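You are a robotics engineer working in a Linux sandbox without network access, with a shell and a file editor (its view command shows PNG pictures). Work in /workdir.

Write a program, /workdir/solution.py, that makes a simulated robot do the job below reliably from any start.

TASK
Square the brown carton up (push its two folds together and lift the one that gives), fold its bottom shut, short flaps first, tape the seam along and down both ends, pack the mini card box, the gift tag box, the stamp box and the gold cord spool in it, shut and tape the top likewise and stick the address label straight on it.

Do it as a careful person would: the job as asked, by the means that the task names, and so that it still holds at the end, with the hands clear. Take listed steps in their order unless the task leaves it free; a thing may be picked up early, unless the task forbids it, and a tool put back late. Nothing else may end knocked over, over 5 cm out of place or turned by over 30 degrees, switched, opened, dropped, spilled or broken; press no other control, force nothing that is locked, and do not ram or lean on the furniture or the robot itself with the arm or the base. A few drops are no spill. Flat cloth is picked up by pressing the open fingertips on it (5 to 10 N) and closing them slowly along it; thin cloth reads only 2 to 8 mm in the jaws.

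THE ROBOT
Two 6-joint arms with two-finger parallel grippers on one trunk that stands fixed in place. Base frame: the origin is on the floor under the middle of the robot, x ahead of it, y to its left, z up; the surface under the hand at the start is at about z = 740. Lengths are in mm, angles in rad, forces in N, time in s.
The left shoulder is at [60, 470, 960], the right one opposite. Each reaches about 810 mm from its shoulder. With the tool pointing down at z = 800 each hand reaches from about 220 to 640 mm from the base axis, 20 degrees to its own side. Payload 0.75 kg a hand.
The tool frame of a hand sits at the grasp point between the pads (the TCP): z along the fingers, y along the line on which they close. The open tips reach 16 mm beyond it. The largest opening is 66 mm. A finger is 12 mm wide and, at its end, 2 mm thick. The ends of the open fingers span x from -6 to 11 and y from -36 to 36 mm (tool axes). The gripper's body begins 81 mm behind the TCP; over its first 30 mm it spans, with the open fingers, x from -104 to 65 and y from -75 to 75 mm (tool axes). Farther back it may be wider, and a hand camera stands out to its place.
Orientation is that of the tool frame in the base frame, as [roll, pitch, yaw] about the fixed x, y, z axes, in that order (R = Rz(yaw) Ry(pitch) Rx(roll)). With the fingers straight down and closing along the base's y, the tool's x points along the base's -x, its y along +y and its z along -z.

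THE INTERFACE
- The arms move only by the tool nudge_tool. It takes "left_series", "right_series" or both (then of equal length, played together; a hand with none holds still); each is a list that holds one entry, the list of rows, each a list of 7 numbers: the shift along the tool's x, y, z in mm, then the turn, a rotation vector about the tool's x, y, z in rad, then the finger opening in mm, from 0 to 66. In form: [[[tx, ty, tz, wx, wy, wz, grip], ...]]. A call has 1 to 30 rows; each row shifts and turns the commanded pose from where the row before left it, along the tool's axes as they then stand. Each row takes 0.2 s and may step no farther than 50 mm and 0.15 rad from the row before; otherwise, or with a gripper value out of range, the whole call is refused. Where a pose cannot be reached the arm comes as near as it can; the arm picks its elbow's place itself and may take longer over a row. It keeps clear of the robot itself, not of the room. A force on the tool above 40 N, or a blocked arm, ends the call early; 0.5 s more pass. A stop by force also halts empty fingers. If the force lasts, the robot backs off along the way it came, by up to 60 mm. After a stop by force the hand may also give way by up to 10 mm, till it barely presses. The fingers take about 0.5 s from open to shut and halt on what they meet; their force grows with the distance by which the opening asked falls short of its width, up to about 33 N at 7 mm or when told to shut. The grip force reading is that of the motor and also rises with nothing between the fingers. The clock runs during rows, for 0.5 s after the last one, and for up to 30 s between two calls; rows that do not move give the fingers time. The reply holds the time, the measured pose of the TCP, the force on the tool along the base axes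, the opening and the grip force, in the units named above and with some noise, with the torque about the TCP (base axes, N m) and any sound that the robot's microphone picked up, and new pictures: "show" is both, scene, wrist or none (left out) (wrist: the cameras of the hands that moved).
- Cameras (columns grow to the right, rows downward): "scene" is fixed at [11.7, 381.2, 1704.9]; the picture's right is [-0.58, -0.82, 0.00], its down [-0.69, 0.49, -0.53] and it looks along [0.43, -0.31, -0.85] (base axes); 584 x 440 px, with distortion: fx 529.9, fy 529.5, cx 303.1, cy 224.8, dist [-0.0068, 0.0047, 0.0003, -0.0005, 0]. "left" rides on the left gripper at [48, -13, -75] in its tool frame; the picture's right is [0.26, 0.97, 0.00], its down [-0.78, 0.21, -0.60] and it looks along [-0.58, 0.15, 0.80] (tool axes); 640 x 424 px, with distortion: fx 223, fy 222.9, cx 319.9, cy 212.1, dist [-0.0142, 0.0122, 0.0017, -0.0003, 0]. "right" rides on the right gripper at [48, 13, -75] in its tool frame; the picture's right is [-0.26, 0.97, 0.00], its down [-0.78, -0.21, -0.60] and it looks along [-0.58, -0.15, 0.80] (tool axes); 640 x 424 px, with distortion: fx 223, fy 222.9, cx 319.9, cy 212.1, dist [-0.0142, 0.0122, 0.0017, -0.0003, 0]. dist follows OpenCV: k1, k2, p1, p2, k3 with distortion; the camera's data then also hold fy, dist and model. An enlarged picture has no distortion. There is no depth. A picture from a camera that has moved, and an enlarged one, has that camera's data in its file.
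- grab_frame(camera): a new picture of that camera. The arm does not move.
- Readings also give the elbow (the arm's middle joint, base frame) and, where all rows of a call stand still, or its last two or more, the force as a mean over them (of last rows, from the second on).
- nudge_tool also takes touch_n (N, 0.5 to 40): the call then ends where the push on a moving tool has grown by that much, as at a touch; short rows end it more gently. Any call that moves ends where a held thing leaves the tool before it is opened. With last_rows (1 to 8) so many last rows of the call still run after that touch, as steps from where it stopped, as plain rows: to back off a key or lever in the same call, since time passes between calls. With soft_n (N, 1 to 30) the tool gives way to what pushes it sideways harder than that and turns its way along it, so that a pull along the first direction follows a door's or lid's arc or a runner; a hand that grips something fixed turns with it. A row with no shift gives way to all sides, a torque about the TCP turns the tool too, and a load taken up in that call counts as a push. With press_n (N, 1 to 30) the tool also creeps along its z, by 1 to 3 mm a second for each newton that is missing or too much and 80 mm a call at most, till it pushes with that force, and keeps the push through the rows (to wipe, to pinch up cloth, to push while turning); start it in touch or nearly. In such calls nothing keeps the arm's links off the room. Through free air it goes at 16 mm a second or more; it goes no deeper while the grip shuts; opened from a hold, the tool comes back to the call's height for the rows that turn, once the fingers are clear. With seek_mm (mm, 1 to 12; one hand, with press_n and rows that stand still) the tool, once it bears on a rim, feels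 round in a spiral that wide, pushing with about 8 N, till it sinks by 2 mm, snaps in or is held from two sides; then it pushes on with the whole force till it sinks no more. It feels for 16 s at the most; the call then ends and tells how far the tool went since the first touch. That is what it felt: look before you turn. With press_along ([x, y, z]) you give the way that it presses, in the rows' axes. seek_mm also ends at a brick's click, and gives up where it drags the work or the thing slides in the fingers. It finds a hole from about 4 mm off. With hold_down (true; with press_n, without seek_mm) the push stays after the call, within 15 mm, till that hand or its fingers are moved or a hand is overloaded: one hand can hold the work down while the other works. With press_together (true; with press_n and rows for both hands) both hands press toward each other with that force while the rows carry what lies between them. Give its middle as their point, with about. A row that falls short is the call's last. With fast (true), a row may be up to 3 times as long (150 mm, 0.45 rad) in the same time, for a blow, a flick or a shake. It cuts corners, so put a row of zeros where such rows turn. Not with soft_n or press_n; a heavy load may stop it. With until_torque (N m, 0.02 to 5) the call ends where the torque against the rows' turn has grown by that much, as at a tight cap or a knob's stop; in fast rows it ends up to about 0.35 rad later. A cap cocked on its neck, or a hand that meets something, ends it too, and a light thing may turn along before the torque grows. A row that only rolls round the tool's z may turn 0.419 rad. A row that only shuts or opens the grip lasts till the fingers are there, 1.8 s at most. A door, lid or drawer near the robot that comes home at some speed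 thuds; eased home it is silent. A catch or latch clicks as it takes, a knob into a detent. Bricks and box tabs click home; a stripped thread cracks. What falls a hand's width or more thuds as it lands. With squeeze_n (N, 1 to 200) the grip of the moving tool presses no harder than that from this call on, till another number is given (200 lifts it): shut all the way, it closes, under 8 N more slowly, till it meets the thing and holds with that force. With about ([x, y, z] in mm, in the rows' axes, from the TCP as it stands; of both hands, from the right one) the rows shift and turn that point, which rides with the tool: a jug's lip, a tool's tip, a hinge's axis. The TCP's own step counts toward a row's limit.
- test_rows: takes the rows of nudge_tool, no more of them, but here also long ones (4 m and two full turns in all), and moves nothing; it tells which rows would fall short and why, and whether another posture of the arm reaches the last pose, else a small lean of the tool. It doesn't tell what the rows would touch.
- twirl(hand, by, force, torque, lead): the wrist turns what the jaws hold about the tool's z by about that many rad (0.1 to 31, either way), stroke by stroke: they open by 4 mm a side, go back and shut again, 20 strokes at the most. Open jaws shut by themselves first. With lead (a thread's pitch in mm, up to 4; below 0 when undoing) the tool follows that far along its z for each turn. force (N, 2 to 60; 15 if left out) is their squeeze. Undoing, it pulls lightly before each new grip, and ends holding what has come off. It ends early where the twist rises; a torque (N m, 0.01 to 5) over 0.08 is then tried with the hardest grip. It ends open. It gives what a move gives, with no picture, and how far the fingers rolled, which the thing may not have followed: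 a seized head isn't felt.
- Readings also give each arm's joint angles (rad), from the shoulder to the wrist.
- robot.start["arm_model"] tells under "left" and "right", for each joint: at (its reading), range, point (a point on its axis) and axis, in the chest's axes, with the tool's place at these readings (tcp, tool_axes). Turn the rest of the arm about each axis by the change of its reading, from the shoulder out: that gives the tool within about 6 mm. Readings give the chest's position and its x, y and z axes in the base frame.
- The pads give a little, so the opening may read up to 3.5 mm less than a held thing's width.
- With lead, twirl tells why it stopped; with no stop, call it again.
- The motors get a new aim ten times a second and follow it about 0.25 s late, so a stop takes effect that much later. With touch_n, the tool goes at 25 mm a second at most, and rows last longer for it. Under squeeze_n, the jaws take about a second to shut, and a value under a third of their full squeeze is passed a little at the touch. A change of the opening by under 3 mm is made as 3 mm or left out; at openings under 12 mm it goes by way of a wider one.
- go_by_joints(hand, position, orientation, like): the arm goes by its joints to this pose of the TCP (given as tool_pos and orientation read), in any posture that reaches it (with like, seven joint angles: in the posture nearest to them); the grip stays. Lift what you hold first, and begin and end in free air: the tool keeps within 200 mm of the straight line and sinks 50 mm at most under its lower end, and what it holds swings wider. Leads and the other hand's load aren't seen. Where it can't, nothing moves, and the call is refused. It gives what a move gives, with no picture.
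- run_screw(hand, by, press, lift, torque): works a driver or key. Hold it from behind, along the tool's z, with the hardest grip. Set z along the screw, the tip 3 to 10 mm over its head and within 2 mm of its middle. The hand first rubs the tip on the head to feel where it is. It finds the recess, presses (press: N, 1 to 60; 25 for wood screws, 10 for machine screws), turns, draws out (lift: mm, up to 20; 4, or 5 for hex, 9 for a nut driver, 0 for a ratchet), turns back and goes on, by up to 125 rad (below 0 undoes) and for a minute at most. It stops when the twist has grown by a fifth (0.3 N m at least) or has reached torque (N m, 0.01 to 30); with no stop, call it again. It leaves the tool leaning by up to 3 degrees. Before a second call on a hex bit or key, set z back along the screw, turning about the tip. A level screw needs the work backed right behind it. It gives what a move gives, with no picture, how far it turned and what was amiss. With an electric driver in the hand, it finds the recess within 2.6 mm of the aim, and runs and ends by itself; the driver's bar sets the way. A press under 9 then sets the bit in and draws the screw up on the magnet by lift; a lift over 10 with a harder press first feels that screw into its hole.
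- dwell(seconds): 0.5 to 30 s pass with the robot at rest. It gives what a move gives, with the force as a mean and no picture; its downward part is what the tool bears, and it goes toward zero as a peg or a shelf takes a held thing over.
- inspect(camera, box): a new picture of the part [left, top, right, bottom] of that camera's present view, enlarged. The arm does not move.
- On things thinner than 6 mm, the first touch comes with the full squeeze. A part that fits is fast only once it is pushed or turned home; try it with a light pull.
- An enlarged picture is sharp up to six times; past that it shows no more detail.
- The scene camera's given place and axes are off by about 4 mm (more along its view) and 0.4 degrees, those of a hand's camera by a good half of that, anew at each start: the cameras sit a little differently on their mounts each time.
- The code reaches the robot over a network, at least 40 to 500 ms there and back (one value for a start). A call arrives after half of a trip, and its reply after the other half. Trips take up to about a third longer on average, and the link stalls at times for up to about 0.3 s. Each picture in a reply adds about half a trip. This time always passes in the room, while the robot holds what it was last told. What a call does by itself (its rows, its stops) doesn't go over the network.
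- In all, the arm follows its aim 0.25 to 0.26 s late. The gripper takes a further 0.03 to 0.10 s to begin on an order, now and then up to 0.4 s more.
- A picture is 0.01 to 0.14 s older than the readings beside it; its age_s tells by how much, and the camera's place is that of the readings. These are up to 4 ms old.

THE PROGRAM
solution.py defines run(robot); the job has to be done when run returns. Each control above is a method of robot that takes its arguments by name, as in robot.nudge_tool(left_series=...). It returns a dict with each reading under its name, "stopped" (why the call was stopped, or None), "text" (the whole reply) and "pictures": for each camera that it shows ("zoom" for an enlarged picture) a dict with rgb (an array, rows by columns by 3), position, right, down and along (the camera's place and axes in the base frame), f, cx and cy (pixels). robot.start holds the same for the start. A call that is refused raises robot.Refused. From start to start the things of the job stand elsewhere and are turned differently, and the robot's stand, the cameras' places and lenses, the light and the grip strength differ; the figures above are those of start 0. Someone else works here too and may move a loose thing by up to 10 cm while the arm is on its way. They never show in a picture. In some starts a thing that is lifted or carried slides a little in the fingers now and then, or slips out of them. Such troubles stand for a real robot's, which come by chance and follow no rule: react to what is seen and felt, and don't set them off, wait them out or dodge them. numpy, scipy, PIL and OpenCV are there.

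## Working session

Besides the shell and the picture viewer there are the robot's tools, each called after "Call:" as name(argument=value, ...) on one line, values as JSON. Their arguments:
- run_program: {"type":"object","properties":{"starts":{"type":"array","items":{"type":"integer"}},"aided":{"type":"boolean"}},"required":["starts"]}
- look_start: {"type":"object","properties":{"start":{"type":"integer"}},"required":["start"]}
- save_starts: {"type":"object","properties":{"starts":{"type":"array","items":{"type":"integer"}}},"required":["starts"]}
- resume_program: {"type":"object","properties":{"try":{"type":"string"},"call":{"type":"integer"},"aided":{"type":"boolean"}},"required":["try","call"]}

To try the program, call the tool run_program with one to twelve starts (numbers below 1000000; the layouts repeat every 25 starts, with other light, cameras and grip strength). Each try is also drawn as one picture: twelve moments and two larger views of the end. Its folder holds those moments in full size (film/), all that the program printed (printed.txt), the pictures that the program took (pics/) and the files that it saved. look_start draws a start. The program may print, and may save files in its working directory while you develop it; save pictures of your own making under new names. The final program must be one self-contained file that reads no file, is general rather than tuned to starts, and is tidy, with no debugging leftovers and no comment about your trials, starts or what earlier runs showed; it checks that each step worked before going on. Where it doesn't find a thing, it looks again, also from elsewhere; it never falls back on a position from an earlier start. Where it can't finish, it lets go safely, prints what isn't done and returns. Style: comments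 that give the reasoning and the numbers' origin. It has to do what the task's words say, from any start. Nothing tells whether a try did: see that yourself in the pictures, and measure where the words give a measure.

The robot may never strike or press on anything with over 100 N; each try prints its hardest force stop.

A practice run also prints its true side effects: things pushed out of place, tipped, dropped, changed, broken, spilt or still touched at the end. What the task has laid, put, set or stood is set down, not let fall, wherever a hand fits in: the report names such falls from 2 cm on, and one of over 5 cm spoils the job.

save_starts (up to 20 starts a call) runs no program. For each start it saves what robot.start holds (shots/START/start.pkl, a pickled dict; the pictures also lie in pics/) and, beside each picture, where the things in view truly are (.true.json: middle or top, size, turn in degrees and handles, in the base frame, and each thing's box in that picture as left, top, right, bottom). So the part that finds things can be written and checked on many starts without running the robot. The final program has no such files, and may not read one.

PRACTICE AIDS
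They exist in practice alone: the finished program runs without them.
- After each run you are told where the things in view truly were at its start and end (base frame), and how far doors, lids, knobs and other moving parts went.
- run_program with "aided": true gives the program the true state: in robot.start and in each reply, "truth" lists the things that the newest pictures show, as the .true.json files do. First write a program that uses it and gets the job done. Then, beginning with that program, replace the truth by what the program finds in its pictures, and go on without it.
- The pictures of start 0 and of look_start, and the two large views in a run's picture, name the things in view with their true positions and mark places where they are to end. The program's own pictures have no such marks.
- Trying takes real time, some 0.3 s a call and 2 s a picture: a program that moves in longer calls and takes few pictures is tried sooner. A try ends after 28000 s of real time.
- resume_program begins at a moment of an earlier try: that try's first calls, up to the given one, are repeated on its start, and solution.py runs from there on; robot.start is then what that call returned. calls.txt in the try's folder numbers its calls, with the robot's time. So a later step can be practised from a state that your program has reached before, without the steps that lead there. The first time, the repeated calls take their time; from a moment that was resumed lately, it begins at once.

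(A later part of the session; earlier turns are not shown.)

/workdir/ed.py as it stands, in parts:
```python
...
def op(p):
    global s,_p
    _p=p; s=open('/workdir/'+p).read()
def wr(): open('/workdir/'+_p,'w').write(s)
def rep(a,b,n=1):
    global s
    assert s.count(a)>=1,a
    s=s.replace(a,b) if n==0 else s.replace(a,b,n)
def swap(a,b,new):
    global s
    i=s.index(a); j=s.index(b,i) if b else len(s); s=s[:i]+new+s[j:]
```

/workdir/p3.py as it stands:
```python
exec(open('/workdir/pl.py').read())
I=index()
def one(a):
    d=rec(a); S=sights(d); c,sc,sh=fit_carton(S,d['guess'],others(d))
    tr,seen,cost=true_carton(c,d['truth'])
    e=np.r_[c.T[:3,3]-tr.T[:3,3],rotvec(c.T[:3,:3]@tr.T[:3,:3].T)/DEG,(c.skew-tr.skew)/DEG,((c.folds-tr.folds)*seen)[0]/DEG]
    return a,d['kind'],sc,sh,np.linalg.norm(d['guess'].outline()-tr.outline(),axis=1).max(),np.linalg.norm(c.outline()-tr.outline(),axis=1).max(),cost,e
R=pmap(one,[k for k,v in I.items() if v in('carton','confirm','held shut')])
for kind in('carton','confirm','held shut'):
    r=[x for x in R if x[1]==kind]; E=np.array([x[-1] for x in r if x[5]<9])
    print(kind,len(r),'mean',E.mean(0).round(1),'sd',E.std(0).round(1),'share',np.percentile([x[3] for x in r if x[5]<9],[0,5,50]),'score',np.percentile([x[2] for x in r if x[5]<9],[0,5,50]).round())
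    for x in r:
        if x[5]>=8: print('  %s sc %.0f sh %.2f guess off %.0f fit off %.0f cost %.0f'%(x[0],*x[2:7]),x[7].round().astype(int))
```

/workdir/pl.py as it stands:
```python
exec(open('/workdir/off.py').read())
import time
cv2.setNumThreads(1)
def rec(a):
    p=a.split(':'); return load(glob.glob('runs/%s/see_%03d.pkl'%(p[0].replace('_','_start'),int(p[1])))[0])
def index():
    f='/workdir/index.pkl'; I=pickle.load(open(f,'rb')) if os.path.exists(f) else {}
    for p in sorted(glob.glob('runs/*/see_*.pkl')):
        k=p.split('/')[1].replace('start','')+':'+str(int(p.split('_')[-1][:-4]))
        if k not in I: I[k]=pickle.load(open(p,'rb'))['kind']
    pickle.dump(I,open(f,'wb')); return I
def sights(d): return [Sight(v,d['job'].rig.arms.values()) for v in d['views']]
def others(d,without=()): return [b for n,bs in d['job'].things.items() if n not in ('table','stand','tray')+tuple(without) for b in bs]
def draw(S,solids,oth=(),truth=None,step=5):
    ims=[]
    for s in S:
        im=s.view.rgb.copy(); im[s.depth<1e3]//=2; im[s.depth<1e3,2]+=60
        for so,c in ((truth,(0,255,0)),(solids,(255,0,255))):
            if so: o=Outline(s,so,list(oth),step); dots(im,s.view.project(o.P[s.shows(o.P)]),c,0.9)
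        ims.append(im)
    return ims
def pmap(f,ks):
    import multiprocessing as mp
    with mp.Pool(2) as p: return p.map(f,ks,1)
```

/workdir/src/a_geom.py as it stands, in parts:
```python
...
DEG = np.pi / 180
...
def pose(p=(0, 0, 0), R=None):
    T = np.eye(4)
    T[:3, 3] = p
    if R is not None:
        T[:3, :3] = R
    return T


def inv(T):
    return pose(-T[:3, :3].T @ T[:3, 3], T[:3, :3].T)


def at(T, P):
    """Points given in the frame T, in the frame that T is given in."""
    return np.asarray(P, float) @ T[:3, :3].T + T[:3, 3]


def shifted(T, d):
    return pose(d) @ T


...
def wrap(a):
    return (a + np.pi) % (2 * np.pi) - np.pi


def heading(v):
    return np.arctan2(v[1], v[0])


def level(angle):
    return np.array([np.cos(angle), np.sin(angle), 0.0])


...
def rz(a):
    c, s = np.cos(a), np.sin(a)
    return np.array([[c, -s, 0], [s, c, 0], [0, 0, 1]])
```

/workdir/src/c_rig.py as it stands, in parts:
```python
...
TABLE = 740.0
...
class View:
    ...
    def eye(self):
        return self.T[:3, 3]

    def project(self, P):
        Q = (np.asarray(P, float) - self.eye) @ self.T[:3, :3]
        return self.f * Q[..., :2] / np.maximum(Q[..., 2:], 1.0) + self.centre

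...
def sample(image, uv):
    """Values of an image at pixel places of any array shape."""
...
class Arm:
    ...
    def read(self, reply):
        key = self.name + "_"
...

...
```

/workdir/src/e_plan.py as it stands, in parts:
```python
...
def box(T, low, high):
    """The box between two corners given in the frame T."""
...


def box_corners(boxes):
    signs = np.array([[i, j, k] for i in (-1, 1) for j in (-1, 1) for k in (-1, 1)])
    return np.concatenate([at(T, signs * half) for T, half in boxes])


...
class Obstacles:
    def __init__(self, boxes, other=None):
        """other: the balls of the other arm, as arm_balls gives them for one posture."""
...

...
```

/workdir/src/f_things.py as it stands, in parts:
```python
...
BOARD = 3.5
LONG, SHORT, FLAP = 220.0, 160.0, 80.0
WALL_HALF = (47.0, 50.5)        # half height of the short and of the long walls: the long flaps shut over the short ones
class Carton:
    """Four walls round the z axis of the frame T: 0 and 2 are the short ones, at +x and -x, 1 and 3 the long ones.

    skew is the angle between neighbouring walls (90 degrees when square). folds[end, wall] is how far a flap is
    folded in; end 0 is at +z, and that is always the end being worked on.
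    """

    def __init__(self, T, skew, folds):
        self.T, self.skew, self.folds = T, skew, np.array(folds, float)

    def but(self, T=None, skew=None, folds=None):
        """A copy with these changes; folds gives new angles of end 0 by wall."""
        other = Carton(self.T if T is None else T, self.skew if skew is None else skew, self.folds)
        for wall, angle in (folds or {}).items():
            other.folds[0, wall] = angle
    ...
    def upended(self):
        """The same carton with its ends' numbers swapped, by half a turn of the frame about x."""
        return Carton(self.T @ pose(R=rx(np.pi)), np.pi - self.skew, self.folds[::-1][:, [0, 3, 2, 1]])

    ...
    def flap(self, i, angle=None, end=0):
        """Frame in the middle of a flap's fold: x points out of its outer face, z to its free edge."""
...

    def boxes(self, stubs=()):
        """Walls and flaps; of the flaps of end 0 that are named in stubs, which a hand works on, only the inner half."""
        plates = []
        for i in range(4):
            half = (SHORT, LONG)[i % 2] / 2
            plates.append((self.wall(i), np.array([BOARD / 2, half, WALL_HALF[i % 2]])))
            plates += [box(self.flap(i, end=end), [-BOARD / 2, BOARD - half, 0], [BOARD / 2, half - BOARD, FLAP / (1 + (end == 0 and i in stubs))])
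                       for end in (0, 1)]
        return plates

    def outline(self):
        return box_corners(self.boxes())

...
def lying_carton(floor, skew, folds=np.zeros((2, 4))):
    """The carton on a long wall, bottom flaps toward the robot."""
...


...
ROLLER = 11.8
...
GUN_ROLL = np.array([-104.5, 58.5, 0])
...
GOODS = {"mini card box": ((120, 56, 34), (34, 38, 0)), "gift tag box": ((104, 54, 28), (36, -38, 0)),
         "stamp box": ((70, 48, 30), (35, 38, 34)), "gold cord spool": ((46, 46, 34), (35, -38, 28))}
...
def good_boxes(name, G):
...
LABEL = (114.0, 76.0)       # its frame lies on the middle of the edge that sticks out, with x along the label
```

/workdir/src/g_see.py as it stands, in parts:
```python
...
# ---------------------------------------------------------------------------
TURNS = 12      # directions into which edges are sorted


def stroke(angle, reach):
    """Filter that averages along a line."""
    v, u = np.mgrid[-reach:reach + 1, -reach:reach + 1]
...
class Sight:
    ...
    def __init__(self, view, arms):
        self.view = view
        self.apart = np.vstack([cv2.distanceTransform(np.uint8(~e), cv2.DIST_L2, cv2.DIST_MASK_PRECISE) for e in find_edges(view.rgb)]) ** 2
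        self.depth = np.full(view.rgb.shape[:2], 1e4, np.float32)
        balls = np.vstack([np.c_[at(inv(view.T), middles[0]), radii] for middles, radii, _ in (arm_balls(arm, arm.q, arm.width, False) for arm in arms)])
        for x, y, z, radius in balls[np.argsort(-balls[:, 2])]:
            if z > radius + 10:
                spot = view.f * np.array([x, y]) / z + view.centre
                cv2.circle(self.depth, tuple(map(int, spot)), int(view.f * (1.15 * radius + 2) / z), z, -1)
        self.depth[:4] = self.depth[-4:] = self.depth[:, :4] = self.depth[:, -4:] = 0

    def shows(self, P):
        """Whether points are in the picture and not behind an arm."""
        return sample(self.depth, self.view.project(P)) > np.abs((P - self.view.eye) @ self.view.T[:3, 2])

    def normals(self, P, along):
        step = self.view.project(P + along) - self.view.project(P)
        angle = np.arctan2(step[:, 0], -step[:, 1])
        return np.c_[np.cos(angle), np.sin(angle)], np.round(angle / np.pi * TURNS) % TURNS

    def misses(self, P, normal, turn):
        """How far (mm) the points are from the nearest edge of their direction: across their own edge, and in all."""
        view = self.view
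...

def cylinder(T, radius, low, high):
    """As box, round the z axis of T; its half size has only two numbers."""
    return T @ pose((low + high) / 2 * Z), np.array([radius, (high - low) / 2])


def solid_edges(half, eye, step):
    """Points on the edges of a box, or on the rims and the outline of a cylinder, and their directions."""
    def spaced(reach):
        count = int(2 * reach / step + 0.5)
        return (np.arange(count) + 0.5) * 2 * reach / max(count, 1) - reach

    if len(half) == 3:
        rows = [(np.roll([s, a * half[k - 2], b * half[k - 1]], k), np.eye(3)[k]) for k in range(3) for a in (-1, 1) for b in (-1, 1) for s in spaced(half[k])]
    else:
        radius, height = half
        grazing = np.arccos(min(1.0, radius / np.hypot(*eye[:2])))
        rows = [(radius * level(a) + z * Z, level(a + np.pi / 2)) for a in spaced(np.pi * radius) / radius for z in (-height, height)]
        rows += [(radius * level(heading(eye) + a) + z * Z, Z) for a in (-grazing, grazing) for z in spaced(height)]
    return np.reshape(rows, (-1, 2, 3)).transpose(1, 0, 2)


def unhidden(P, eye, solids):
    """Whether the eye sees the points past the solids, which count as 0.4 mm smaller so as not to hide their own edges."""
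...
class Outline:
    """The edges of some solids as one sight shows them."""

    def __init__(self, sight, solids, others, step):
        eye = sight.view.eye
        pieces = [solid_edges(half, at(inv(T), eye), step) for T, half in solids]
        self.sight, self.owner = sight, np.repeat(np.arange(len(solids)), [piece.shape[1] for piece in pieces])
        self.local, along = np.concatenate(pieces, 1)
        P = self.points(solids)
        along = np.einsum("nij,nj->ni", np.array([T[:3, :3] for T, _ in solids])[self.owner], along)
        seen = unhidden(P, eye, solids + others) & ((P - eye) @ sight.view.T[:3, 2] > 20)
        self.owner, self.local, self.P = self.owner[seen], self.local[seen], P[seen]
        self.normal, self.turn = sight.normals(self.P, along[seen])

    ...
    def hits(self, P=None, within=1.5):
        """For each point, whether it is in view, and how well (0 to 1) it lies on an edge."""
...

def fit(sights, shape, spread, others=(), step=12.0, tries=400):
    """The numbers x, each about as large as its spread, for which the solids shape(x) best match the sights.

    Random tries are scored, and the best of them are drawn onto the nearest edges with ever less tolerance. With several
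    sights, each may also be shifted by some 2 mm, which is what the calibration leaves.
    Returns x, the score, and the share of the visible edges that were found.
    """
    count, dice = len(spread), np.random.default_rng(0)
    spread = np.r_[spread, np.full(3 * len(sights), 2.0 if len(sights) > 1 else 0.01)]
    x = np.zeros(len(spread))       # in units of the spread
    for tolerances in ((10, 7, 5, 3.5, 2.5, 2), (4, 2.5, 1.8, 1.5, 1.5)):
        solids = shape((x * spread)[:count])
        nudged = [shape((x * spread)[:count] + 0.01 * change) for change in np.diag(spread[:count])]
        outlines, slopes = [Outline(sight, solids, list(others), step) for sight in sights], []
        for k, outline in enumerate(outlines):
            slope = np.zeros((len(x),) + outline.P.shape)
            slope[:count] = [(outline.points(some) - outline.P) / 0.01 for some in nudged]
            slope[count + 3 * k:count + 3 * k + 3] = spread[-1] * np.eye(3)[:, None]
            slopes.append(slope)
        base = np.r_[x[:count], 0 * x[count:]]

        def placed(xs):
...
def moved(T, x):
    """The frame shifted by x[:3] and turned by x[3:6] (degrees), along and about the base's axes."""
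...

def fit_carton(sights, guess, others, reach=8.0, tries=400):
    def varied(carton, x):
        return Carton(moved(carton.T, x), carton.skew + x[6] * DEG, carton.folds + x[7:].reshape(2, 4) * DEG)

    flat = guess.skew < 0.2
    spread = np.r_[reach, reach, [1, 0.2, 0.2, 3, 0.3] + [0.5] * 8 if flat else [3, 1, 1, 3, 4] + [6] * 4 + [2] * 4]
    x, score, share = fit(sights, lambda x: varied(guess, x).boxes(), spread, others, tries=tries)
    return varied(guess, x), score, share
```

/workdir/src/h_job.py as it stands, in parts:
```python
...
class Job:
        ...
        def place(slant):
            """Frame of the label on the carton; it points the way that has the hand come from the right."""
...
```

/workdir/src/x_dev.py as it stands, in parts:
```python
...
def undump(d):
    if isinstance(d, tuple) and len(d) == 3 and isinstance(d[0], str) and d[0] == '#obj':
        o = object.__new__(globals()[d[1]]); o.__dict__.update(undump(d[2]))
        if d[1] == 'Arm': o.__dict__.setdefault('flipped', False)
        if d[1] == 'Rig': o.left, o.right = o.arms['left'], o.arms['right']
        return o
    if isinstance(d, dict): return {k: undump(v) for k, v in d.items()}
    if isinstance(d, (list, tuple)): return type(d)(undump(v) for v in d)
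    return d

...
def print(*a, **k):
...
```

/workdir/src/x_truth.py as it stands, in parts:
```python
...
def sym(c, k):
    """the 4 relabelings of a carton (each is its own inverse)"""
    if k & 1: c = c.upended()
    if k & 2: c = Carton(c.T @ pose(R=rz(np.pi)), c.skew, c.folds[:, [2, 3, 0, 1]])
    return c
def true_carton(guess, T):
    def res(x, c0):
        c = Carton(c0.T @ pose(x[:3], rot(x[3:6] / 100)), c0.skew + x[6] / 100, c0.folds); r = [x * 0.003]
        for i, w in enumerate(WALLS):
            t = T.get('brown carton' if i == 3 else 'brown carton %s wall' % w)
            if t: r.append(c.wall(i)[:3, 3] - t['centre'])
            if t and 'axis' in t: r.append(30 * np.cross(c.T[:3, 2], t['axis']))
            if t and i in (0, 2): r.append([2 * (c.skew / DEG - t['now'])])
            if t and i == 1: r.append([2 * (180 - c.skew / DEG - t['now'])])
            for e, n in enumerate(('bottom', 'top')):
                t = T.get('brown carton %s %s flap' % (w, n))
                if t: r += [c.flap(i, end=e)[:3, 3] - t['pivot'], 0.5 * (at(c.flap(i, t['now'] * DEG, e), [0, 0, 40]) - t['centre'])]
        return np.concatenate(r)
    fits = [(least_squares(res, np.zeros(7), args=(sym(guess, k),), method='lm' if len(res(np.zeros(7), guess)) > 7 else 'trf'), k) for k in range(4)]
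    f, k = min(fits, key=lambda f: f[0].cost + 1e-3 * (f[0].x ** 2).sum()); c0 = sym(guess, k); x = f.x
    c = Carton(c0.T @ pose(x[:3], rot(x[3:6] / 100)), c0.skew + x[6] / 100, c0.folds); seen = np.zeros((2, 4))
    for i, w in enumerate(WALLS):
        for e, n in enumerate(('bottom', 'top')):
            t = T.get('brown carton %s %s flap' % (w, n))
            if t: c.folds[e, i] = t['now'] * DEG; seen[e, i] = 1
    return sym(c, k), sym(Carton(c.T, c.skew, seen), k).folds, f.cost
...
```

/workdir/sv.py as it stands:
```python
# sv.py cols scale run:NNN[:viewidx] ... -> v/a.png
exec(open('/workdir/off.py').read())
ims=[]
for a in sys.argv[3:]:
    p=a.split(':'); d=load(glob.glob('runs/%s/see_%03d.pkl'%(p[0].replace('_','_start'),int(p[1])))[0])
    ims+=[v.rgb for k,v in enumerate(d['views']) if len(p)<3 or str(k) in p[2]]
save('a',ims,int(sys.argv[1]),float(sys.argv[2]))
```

View /workdir/v/a.png

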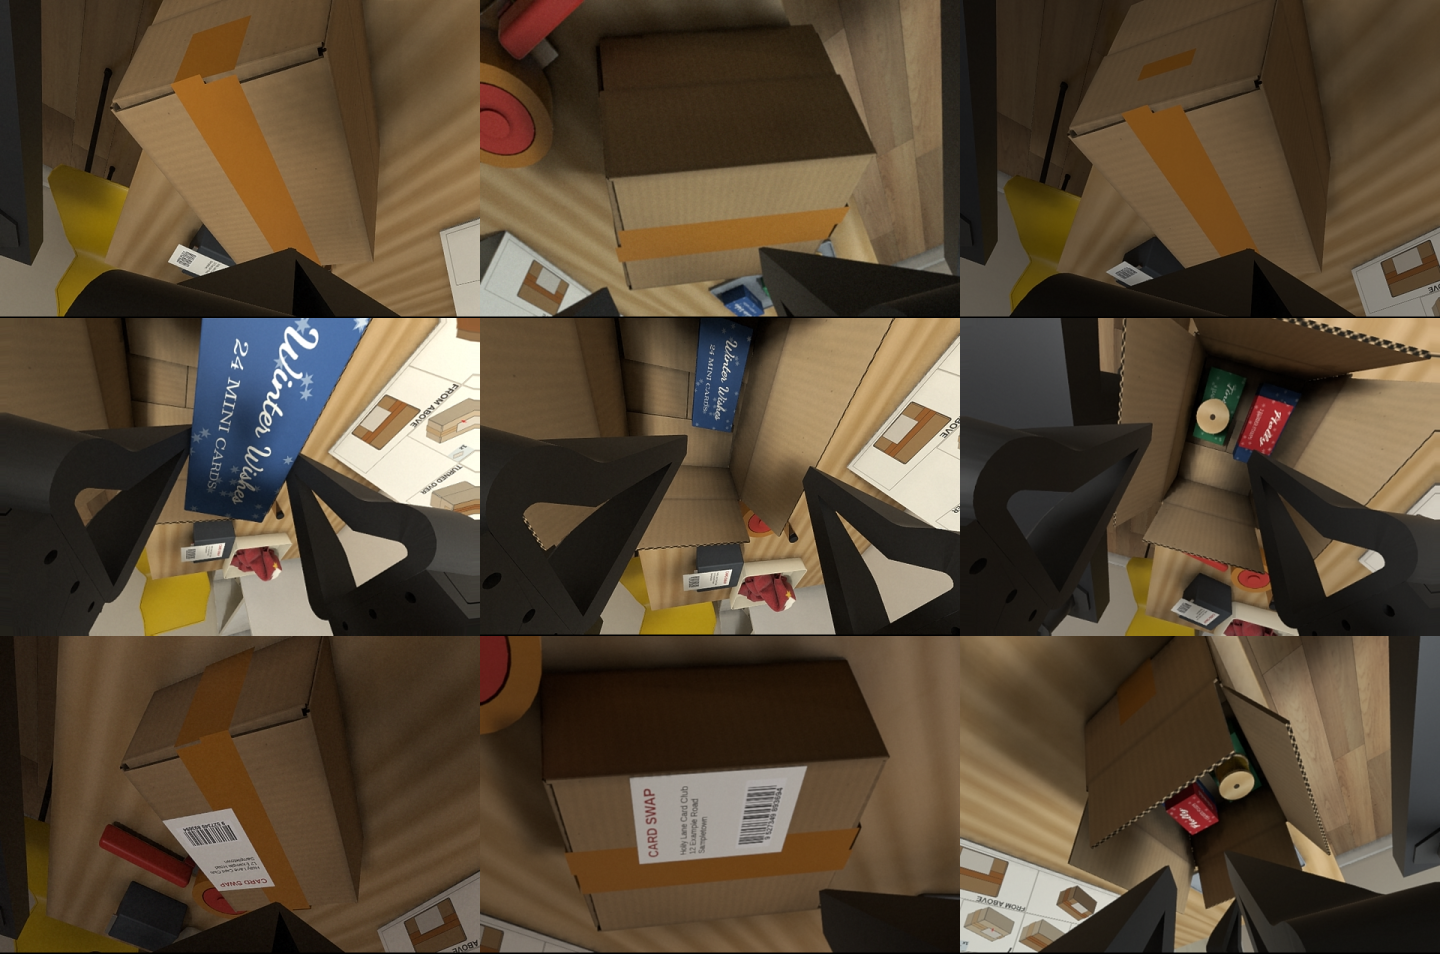

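```bash
cd /workdir
python3 - <<'EOF'
exec(open('/workdir/ed.py').read())
op('src/g_see.py')
s=open('src/g_see.py').read()
s=s[:s.index("def fit_carton(")]
s=s.replace('''TURNS = 12      # directions into which edges are sorted
''','''TURNS = 12      # directions into which edges are sorted
# Bounds on log(red / green) and on log(blue / green). The cameras' colour casts shift these by less than 0.1.
COLOURS = {"blue": (-9, -0.1, 0.2, 9), "green": (-9, -0.35, -9, -0.15), "red": (0.6, 9, -0.4, 9), "amber": (0.26, 0.7, -9, -0.52),
           "brown": (0.08, 0.36, -0.6, -0.17), "grey": (-0.22, 0.14, -0.16, 0.2), "white": (-0.2, 0.2, -0.17, 0.2), "dark": (-0.25, 0.16, -0.16, 0.25)}
''')
s=s.replace('''        self.depth[:4] = self.depth[-4:] = self.depth[:, :4] = self.depth[:, -4:] = 0
''','''        self.depth[:4] = self.depth[-4:] = self.depth[:, :4] = self.depth[:, -4:] = 0
        self.tone = np.log(cv2.GaussianBlur(view.rgb, (0, 0), 1.0).astype(np.float32) + 8)
        self.wood = np.median(np.r_[self.tone[self.coloured(self.tone, "brown"), 1], np.log(130)])

    def coloured(self, tone, colour):
        red, blue = tone[..., 0] - tone[..., 1], tone[..., 2] - tone[..., 1]
        a, b, c, d = COLOURS[colour]
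        like = (red > a) & (red < b) & (blue > c) & (blue < d)
        return like & ((tone[..., 1] > self.wood - 0.1) == (colour == "white")) if colour in ("white", "dark") else like

    def tones(self, P):
        return sample(self.tone, self.view.project(P))
''')
s=s.replace('''    def __init__(self, sight, solids, others, step):''','''    def __init__(self, sight, solids, screens, step):''')
s=s.replace('''as one sight shows them."""''','''that one sight shows past the solids in `screens`."""''')
s=s.replace("unhidden(P, eye, solids + others)","unhidden(P, eye, screens)")
s=s.replace("Outline(sight, solids, list(others), step)","Outline(sight, solids, solids + others, step)")
s=s.replace("def fit(sights, shape, spread, others=(), step=12.0, tries=400):","def fit(sights, shape, spread, others, step=6.0, tries=400):")
a=s.index("def cylinder("); b=s.index("def solid_edges("); cyl=s[a:b]; s=s[:a]+s[b:]
s+='''def search(sights, T, solids, patches, reach, turns, others, step):
    """Frames at which a thing may be, the best first: T shifted along the table within the reach (x, y) and turned by one of
    the turns (degrees). Its solids, and its patches (points by colour), are given in its own frame."""
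    grid = np.mgrid[-reach[0]:reach[0] + 1:5.0, -reach[1]:reach[1] + 1:5.0, :1].reshape(3, -1, 1).transpose(1, 2, 0)
    found = []
    for turn in turns:
        F = moved(T, [0, 0, 0, 0, 0, turn])
        like = np.mean([(sight.coloured(sight.tones(at(F, P) + grid), colour)).mean(-1) for sight in sights for colour, P in patches.items()], 0)
        near = like > 0.75 * like.max() - 1e-6
        outlines = [Outline(sight, placed(F, solids), placed(F, solids) + others, step) for sight in sights]
        like = like[near] + 2 * sum(o.score(o.P + grid[near], 4.0) for o in outlines) / (sum(len(o.P) for o in outlines) + 1)
        found.append((like.max(), shifted(F, grid[near][like.argmax(), 0])))
    return [F for _, F in sorted(found, key=lambda pair: -pair[0])]


def colour_share(sights, T, patches, others):
    """The share of each patch that some sight shows in its colour, of what is in view; the least of these."""
    shares = []
    for colour, points in patches.items():
        P = at(T, points)
        shown = np.array([sight.shows(P) & unhidden(P, sight.view.eye, others) for sight in sights])
        right = shown & [sight.coloured(sight.tones(P), colour) for sight in sights]
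        shares += [right.any(0).sum() / shown.any(0).sum()] if shown.any(0).mean() > 0.25 else []
    return min(shares, default=0.0)


def find(sights, looks, T, others, reach=None, turns=(0,)):
    """The frame of a thing that lies level, near T or searched for within the reach; None if it is not there."""
    solids, patches = looks
    fits = []
    for F in [T] if reach is None else search(sights, T, solids, patches, reach, turns, others, 10.0)[:2]:
        x, score, share = fit(sights, lambda x: placed(moved(F, x), solids), [5, 5, 2, 0.3, 0.3, 4], others)
        if share > 0.4 and colour_share(sights, moved(F, x), patches, others) > 0.45:
            fits.append((score, moved(F, x)))
    return max(fits, key=lambda pair: pair[0], default=(0, None))[1]


def fit_carton(sights, guess, others):
    """The carton near the guess, its score and the share of its edges that were found."""
    def refined(carton, tries):
        def varied(x):
            return carton.but(T=moved(carton.T, x), skew=carton.skew + x[6] * DEG, folds=dict(enumerate(carton.folds[0] + x[7:] * DEG)))

        spread = [8, 8, 1, 0.2, 0.2, 3] + [0.3] * 5 if carton.skew < 4 * DEG else [8, 8, 3, 1, 1, 3, 4] + [0.3 if carton.taped[0] else 6] * 4
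        x, score, share = fit(sights, lambda x: varied(x).solids(), spread, others, 12.0, tries)
        return varied(x), score, share

    carton, score, share = refined(guess, 400)
    # A flap may stand far from where it was expected, so each is tried at all its angles.
    angles = np.arange(-60, 140, 2.5) * DEG
    for wall in (1, 3, 0, 2) * (share > 0.3 and carton.skew > 45 * DEG and not carton.taped[0]):
        screens = others + [carton.plate(i, end=end) for i in range(4) for end in (0, 1) if (i, end) != (wall, 0)] + carton.walls()
        votes = np.zeros(len(angles))
        for sight in sights:
            outline = Outline(sight, [carton.plate(wall, a) for a in angles], screens, 24.0)
            shown, hit = outline.hits(within=2.5)
            votes += np.bincount(outline.owner, hit - 0.3 * shown, len(angles))
        if votes.max() > 4 + votes[np.abs(angles - carton.folds[0, wall]) < 4 * DEG].max(initial=0):
            other = refined(carton.but(folds={wall: angles[votes.argmax()]}), 0)
            if other[1] > score + 12:
                carton, score, share = other
    return carton, score, share


def search_carton(sights, guesses, others, reach=(140, 140), turns=range(-42, 43, 6)):
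    """As fit_carton, for a carton that is shaped like one of the guesses but may stand well off its place."""
    fits = []
    for guess in guesses:
        solids = placed(inv(guess.T), guess.solids())
        frames = search(sights, guess.T, solids, {"brown": [T[:3, 3] for T, _ in solids]}, reach, turns, others, 40.0)
        fits += [fit_carton(sights, guess.but(T=F), others) for F in frames[:2]]
    return max(fits, key=lambda found: found[1])


def tape_gaps(sights, carton, others):
    """Places along the seam of end 0, and 40 mm down both walls, at which tape is seen to be missing, and those out of view.
    The tape is yellower than the board beside it, in light and in shade."""
    top, end = WALL_HALF[1] + BOARD, LONG / 2 + BOARD
    places = [(x, top + 1) for x in np.linspace(-104, 104, 15)] + [(s * (end + 1), top - down) for s in (-1, 1) for down in (14, 26, 38)]
    P = at(carton.T, [[x, y, z] for x, z in places for y in (-13, 13, -42, 42)])
    lead = np.full(len(places), -np.inf)
    for sight in sights:
        toward = at(inv(carton.T), sight.view.eye) - [[x, 0, z] for x, z in places]
        facing = np.array([d[2] if z > top else d[0] * np.sign(x) for d, (x, z) in zip(toward, places)]) > 0.25 * np.linalg.norm(toward, axis=1)
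        shown = facing & (sight.shows(P) & unhidden(P, sight.view.eye, others)).reshape(-1, 4).all(1)
        yellow = (sight.tones(P) @ [1, 0, -1]).reshape(-1, 4)
        lead[shown] = np.maximum(lead, yellow[:, :2].min(1) - yellow[:, 2:].mean(1))[shown]
    return lead
'''
open('src/g_see.py','w').write(s)
op('src/e_plan.py')
rep('''def box_corners(''', cyl+'''def placed(T, solids):
    return [(T @ F, half) for F, half in solids]


def box_corners(''')
wr()
op('src/f_things.py')
rep('''folded in; end 0 is at +z, and that is always the end being worked on.''','''folded in, and taped[end] whether that seam is taped; end 0 is at +z, and that is always the end being worked on.''')
rep('''    def __init__(self, T, skew, folds):
        self.T, self.skew, self.folds = T, skew, np.array(folds, float)

    def but(self, T=None, skew=None, folds=None):
        """A copy with these changes; folds gives new angles of end 0 by wall."""
        other = Carton(self.T if T is None else T, self.skew if skew is None else skew, self.folds)
''','''    def __init__(self, T, skew, folds, taped=(False, False)):
        self.T, self.skew, self.folds, self.taped = T, skew, np.array(folds, float), taped

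    def but(self, T=None, skew=None, folds=None, taped=None):
        """A copy with these changes; folds (new angles by wall) and taped are those of end 0."""
        other = Carton(self.T if T is None else T, self.skew if skew is None else skew, self.folds,
                       self.taped if taped is None else (taped, self.taped[1]))
''')
rep("self.folds[::-1][:, [0, 3, 2, 1]])","self.folds[::-1][:, [0, 3, 2, 1]], self.taped[::-1])")
swap('''    def boxes(self, stubs=()):''','''    def outline(self):''','''    def walls(self):
        return [(self.wall(i), np.array([BOARD / 2, (SHORT, LONG)[i % 2] / 2, WALL_HALF[i % 2]])) for i in range(4)]

    def plate(self, i, angle=None, end=0, length=FLAP):
        half = (SHORT, LONG)[i % 2] / 2 - BOARD
        return box(self.flap(i, angle, end), [-BOARD / 2, -half, 0], [BOARD / 2, half, length])

    def boxes(self, stubs=()):
        """Walls and flaps; of the flaps of end 0 that are named in stubs, which a hand works on, only the inner half."""
        return self.walls() + [self.plate(i, None, end, FLAP / (1 + (end == 0 and i in stubs))) for i in range(4) for end in (0, 1)]

    def solids(self):
        """The boxes, and the tape, which is 48 mm wide and ends in the middle of the short walls."""
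        x, z = LONG / 2 + BOARD + 0.3, WALL_HALF[1] + BOARD + 0.3
        return self.boxes() + [box(self.T, [-x, -24, 0], [x, 24, z * (1, -1)[end]]) for end in (0, 1) if self.taped[end]]

''')
s=open('src/f_things.py').read()
wr()
open('src/f_things.py','a').write('''FEEDER = [box(np.eye(4), [24, -60, -75], [142, 60, 0])]
TRAY = [box(np.eye(4), [-95, -135, 0], [95, 135, 10])]
ON_TRAY, ON_FEEDER = TABLE + 4, TABLE + 75


def spots(xs, ys, z):
    return np.array([(x, y, z) for x in xs for y in ys], float)


def ring(middle, radius):
    return np.array([middle + radius * level(a) for a in np.arange(10) * np.pi / 5])


def box_looks(name, colour):
    x, y, z = GOODS[name][0]
    return good_boxes(name, np.eye(4)), {colour: spots(np.linspace(5 - x / 2, x / 2 - 5, 7), np.linspace(5 - y / 2, y / 2 - 5, 4), z)}


# How each thing looks, in its own frame: the solids whose edges show, and points on it or beside it by their colour.
LOOKS = {"mini card box": box_looks("mini card box", "blue"), "gift tag box": box_looks("gift tag box", "green"), "stamp box": box_looks("stamp box", "red"),
         "gold cord spool": ([cylinder(np.eye(4), *sizes) for sizes in ((23, 32, 34), (23, 0, 2), (20, 2, 32), (3.5, 30, 34.2))],
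                             {"brown": ring(34 * Z, 14)}),
         "tray": (TRAY, {"grey": np.r_[spots((-84, 84), range(-120, 121, 30), 6), spots(range(-60, 61, 30), (-126, 126), 6)]}),
         "gun": ([cylinder(pose(GUN_ROLL), *sizes) for sizes in ((53.5, -24, 24), (36.5, 20, 25), (14, 20, 28))]
                 + [cylinder(np.eye(4), ROLLER, -25, 25), box(np.eye(4), [-299, 20.5, -15], [-164, 41.5, 13])],
                 {"red": np.r_[ring(GUN_ROLL + 25 * Z, 25), spots(range(-290, -170, 12), [31], 10)], "amber": ring(GUN_ROLL + 24 * Z, 46)}),
         "label": ([box(np.eye(4), [0, -LABEL[1] / 2, 0], [LABEL[0], LABEL[1] / 2, 0.3])],
                   {"white": spots(np.linspace(6, LABEL[0] - 6, 6), (-33, -11, 11, 33), 0)})}
LOOKS["feeder"] = (LOOKS["label"][0] + FEEDER, LOOKS["label"][1] | {"dark": np.r_[spots(range(45, 136, 18), (-50, 50), 0), spots([130], (-25, 0, 25), 0)]})
''')
op('src/x_dev.py')
rep("        if d[1] == 'Rig':","        if d[1] == 'Carton': o.__dict__.setdefault('taped', (False, bool(o.folds[1, 1] > 1)))\n        if d[1] == 'Rig':")
wr()
op('pl.py'); rep("Outline(s,so,list(oth),step)","Outline(s,so,so+list(oth),step)"); wr()
op('src/x_truth.py')
rep("c.skew, c.folds[:, [2, 3, 0, 1]])","c.skew, c.folds[:, [2, 3, 0, 1]], c.taped)")
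rep("c0.skew + x[6] / 100, c0.folds); seen","c0.skew + x[6] / 100, c0.folds, c0.taped); seen")
wr()
EOF
grep -n "def outline" -B3 -A3 src/f_things.py
cat > p6.py <<'EOF'
exec(open('/workdir/pl.py').read())
I=index()
fr=lambda t,z:pose([*t['centre'][:2],z],rz(t['yaw']*DEG))
def truth(n,T):
    if n=='gun': t=T.get('red tape gun'); return t and fr(t,TABLE)@pose([139,-50,30])
    if n=='feeder': t=T.get('address label'); return t and fr(t,ON_FEEDER)@pose(R=rz(np.pi/2))@pose(-57*X)
    if n=='tray': t=T.get('goods tray'); return t and fr(t,TABLE)
    t=T.get(n); return t and fr(t,t['foot_top_z'][0])
def err(n,F,T):
    G=truth(n,T)
    if F is None: return '%s NONE'%n[:5]
    if G is None: return '%s ?'%n[:5]
    a=heading(F[:3,0])-heading(G[:3,0]); a=wrap(2*a)/2 if n not in('gun','feeder') else wrap(a)
    return '%s %d,%d,%d/%.0f'%(n[:5],*np.round(F[:3,3]-G[:3,3]),0 if 'spool' in n else a/DEG)
def one(k):
    d=rec(k); S=sights(d); T=d['truth']; out=[]; t=time.time(); job=d['job']
    if d['kind']=='survey':
        c,sc,sh=search_carton(S,[lying_carton(pose([435,85,TABLE],rz(-np.pi/2)),2*DEG)],[],(110,170),range(-24,25,6)); tr=true_carton(c,T)[0]
        out.append('carton %.0f %.2f %s %.1fs'%(sc,sh,np.round(c.T[:3,3]-tr.T[:3,3]).astype(int),time.time()-t))
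        for n,P,reach,turns in [('gun',[610,-300,TABLE+30],(140,200),range(-30,31,6)),('feeder',[340,-440,ON_FEEDER],(130,170),range(-32,33,8)),('tray',[460,350,TABLE],(130,170),range(60,121,6))]+[(n,[450,360,ON_TRAY],(210,210),range(0,180,10) if 'box' in n else [0]) for n in GOODS]:
            out.append(err(n,find([S[n in('gun','feeder')],S[2]],LOOKS[n],pose(P),[],reach,turns),T))
    if d['kind']=='goods':
        for n in job.goods: out.append(err(n,find(S,LOOKS[n],moved(job.goods[n],[50,-60,0,0,0,14]),others(d,[n])+job.carton.boxes(),(120,120),range(0,180,10) if 'box' in n else [0]),T))
    if d['kind'].startswith('good near'):
        n=d['kind'][10:]; out.append(err(n,find(S,LOOKS[n],moved(job.goods[n],[3,-3,0,0,0,2]),others(d,[n])),T))
    if d['kind'].startswith('packed'):
        n=d['kind'][7:]; G=truth(n,T); out.append(err(n,find(S,LOOKS[n],moved(G,[5,-4,1,0,0,3]),job.carton.boxes()),T) if G is not None else 'no truth')
    if d['kind'] in('gun','gun near'): out.append(err('gun',find(S,LOOKS['gun'],moved(job.G,[3,3,0,0,0,1]),job.carton.boxes()),T))
    if d['kind'] in('label','label near'): out.append(err('feeder',find(S,LOOKS['feeder'],moved(job.label,[3,3,0,0,0,1]),job.carton.boxes()),T))
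    return '%s %s: %s (%.1fs)'%(k,d['kind'][:10],'; '.join(out),time.time()-t)
ks=[k for k,v in I.items() if v.startswith(tuple(sys.argv[1:]))]
if sys.argv[1]=='survey': ks=list({k.split('_')[1].split(':')[0]:k for k in ks}.values())
print('\n'.join(pmap(one,ks)))
EOF
export OMP_NUM_THREADS=1; time python3 p6.py survey
```

```text
54-                       for end in (0, 1)]
55-        return plates
56-
57:    def outline(self):
58-        return box_corners(self.boxes())
59-
60-    def middle(self):multiprocessing.pool.RemoteTraceback: 
"""
Traceback (most recent call last):
  File "/workdir/p6.py", line 18, in one
    c,sc,sh=search_carton(S,[lying_carton(pose([435,85,TABLE],rz(-np.pi/2)),2*DEG)],[],(110,170),range(-24,25,6)); tr=true_carton(c,T)[0]
            ~~~~~~~~~~~~~^^^^^^^^^^^^^^^^^^^^^^^^^^^^^^^^^^^^^^^^^^^^^^^^^^^^^^^^^^^^^^^^^^^^^^^^^^^^^^^^^^^^^^^^
  File "/workdir/src/g_see.py", line 261, in search_carton
    solids = placed(inv(guess.T), guess.solids())
                                  ^^^^^^^^^^^^
AttributeError: 'Carton' object has no attribute 'solids'. Did you mean: 'folds'?
"""

The above exception was the direct cause of the following exception:

Traceback (most recent call last):
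  File "/workdir/p6.py", line 33, in <module>
    print('\n'.join(pmap(one,ks)))
                    ~~~~^^^^^^^^
  File "<string>", line 24, in pmap
AttributeError: 'Carton' object has no attribute 'solids'

real	0m2.227s
user	0m3.279s
sys	0m0.336s
```

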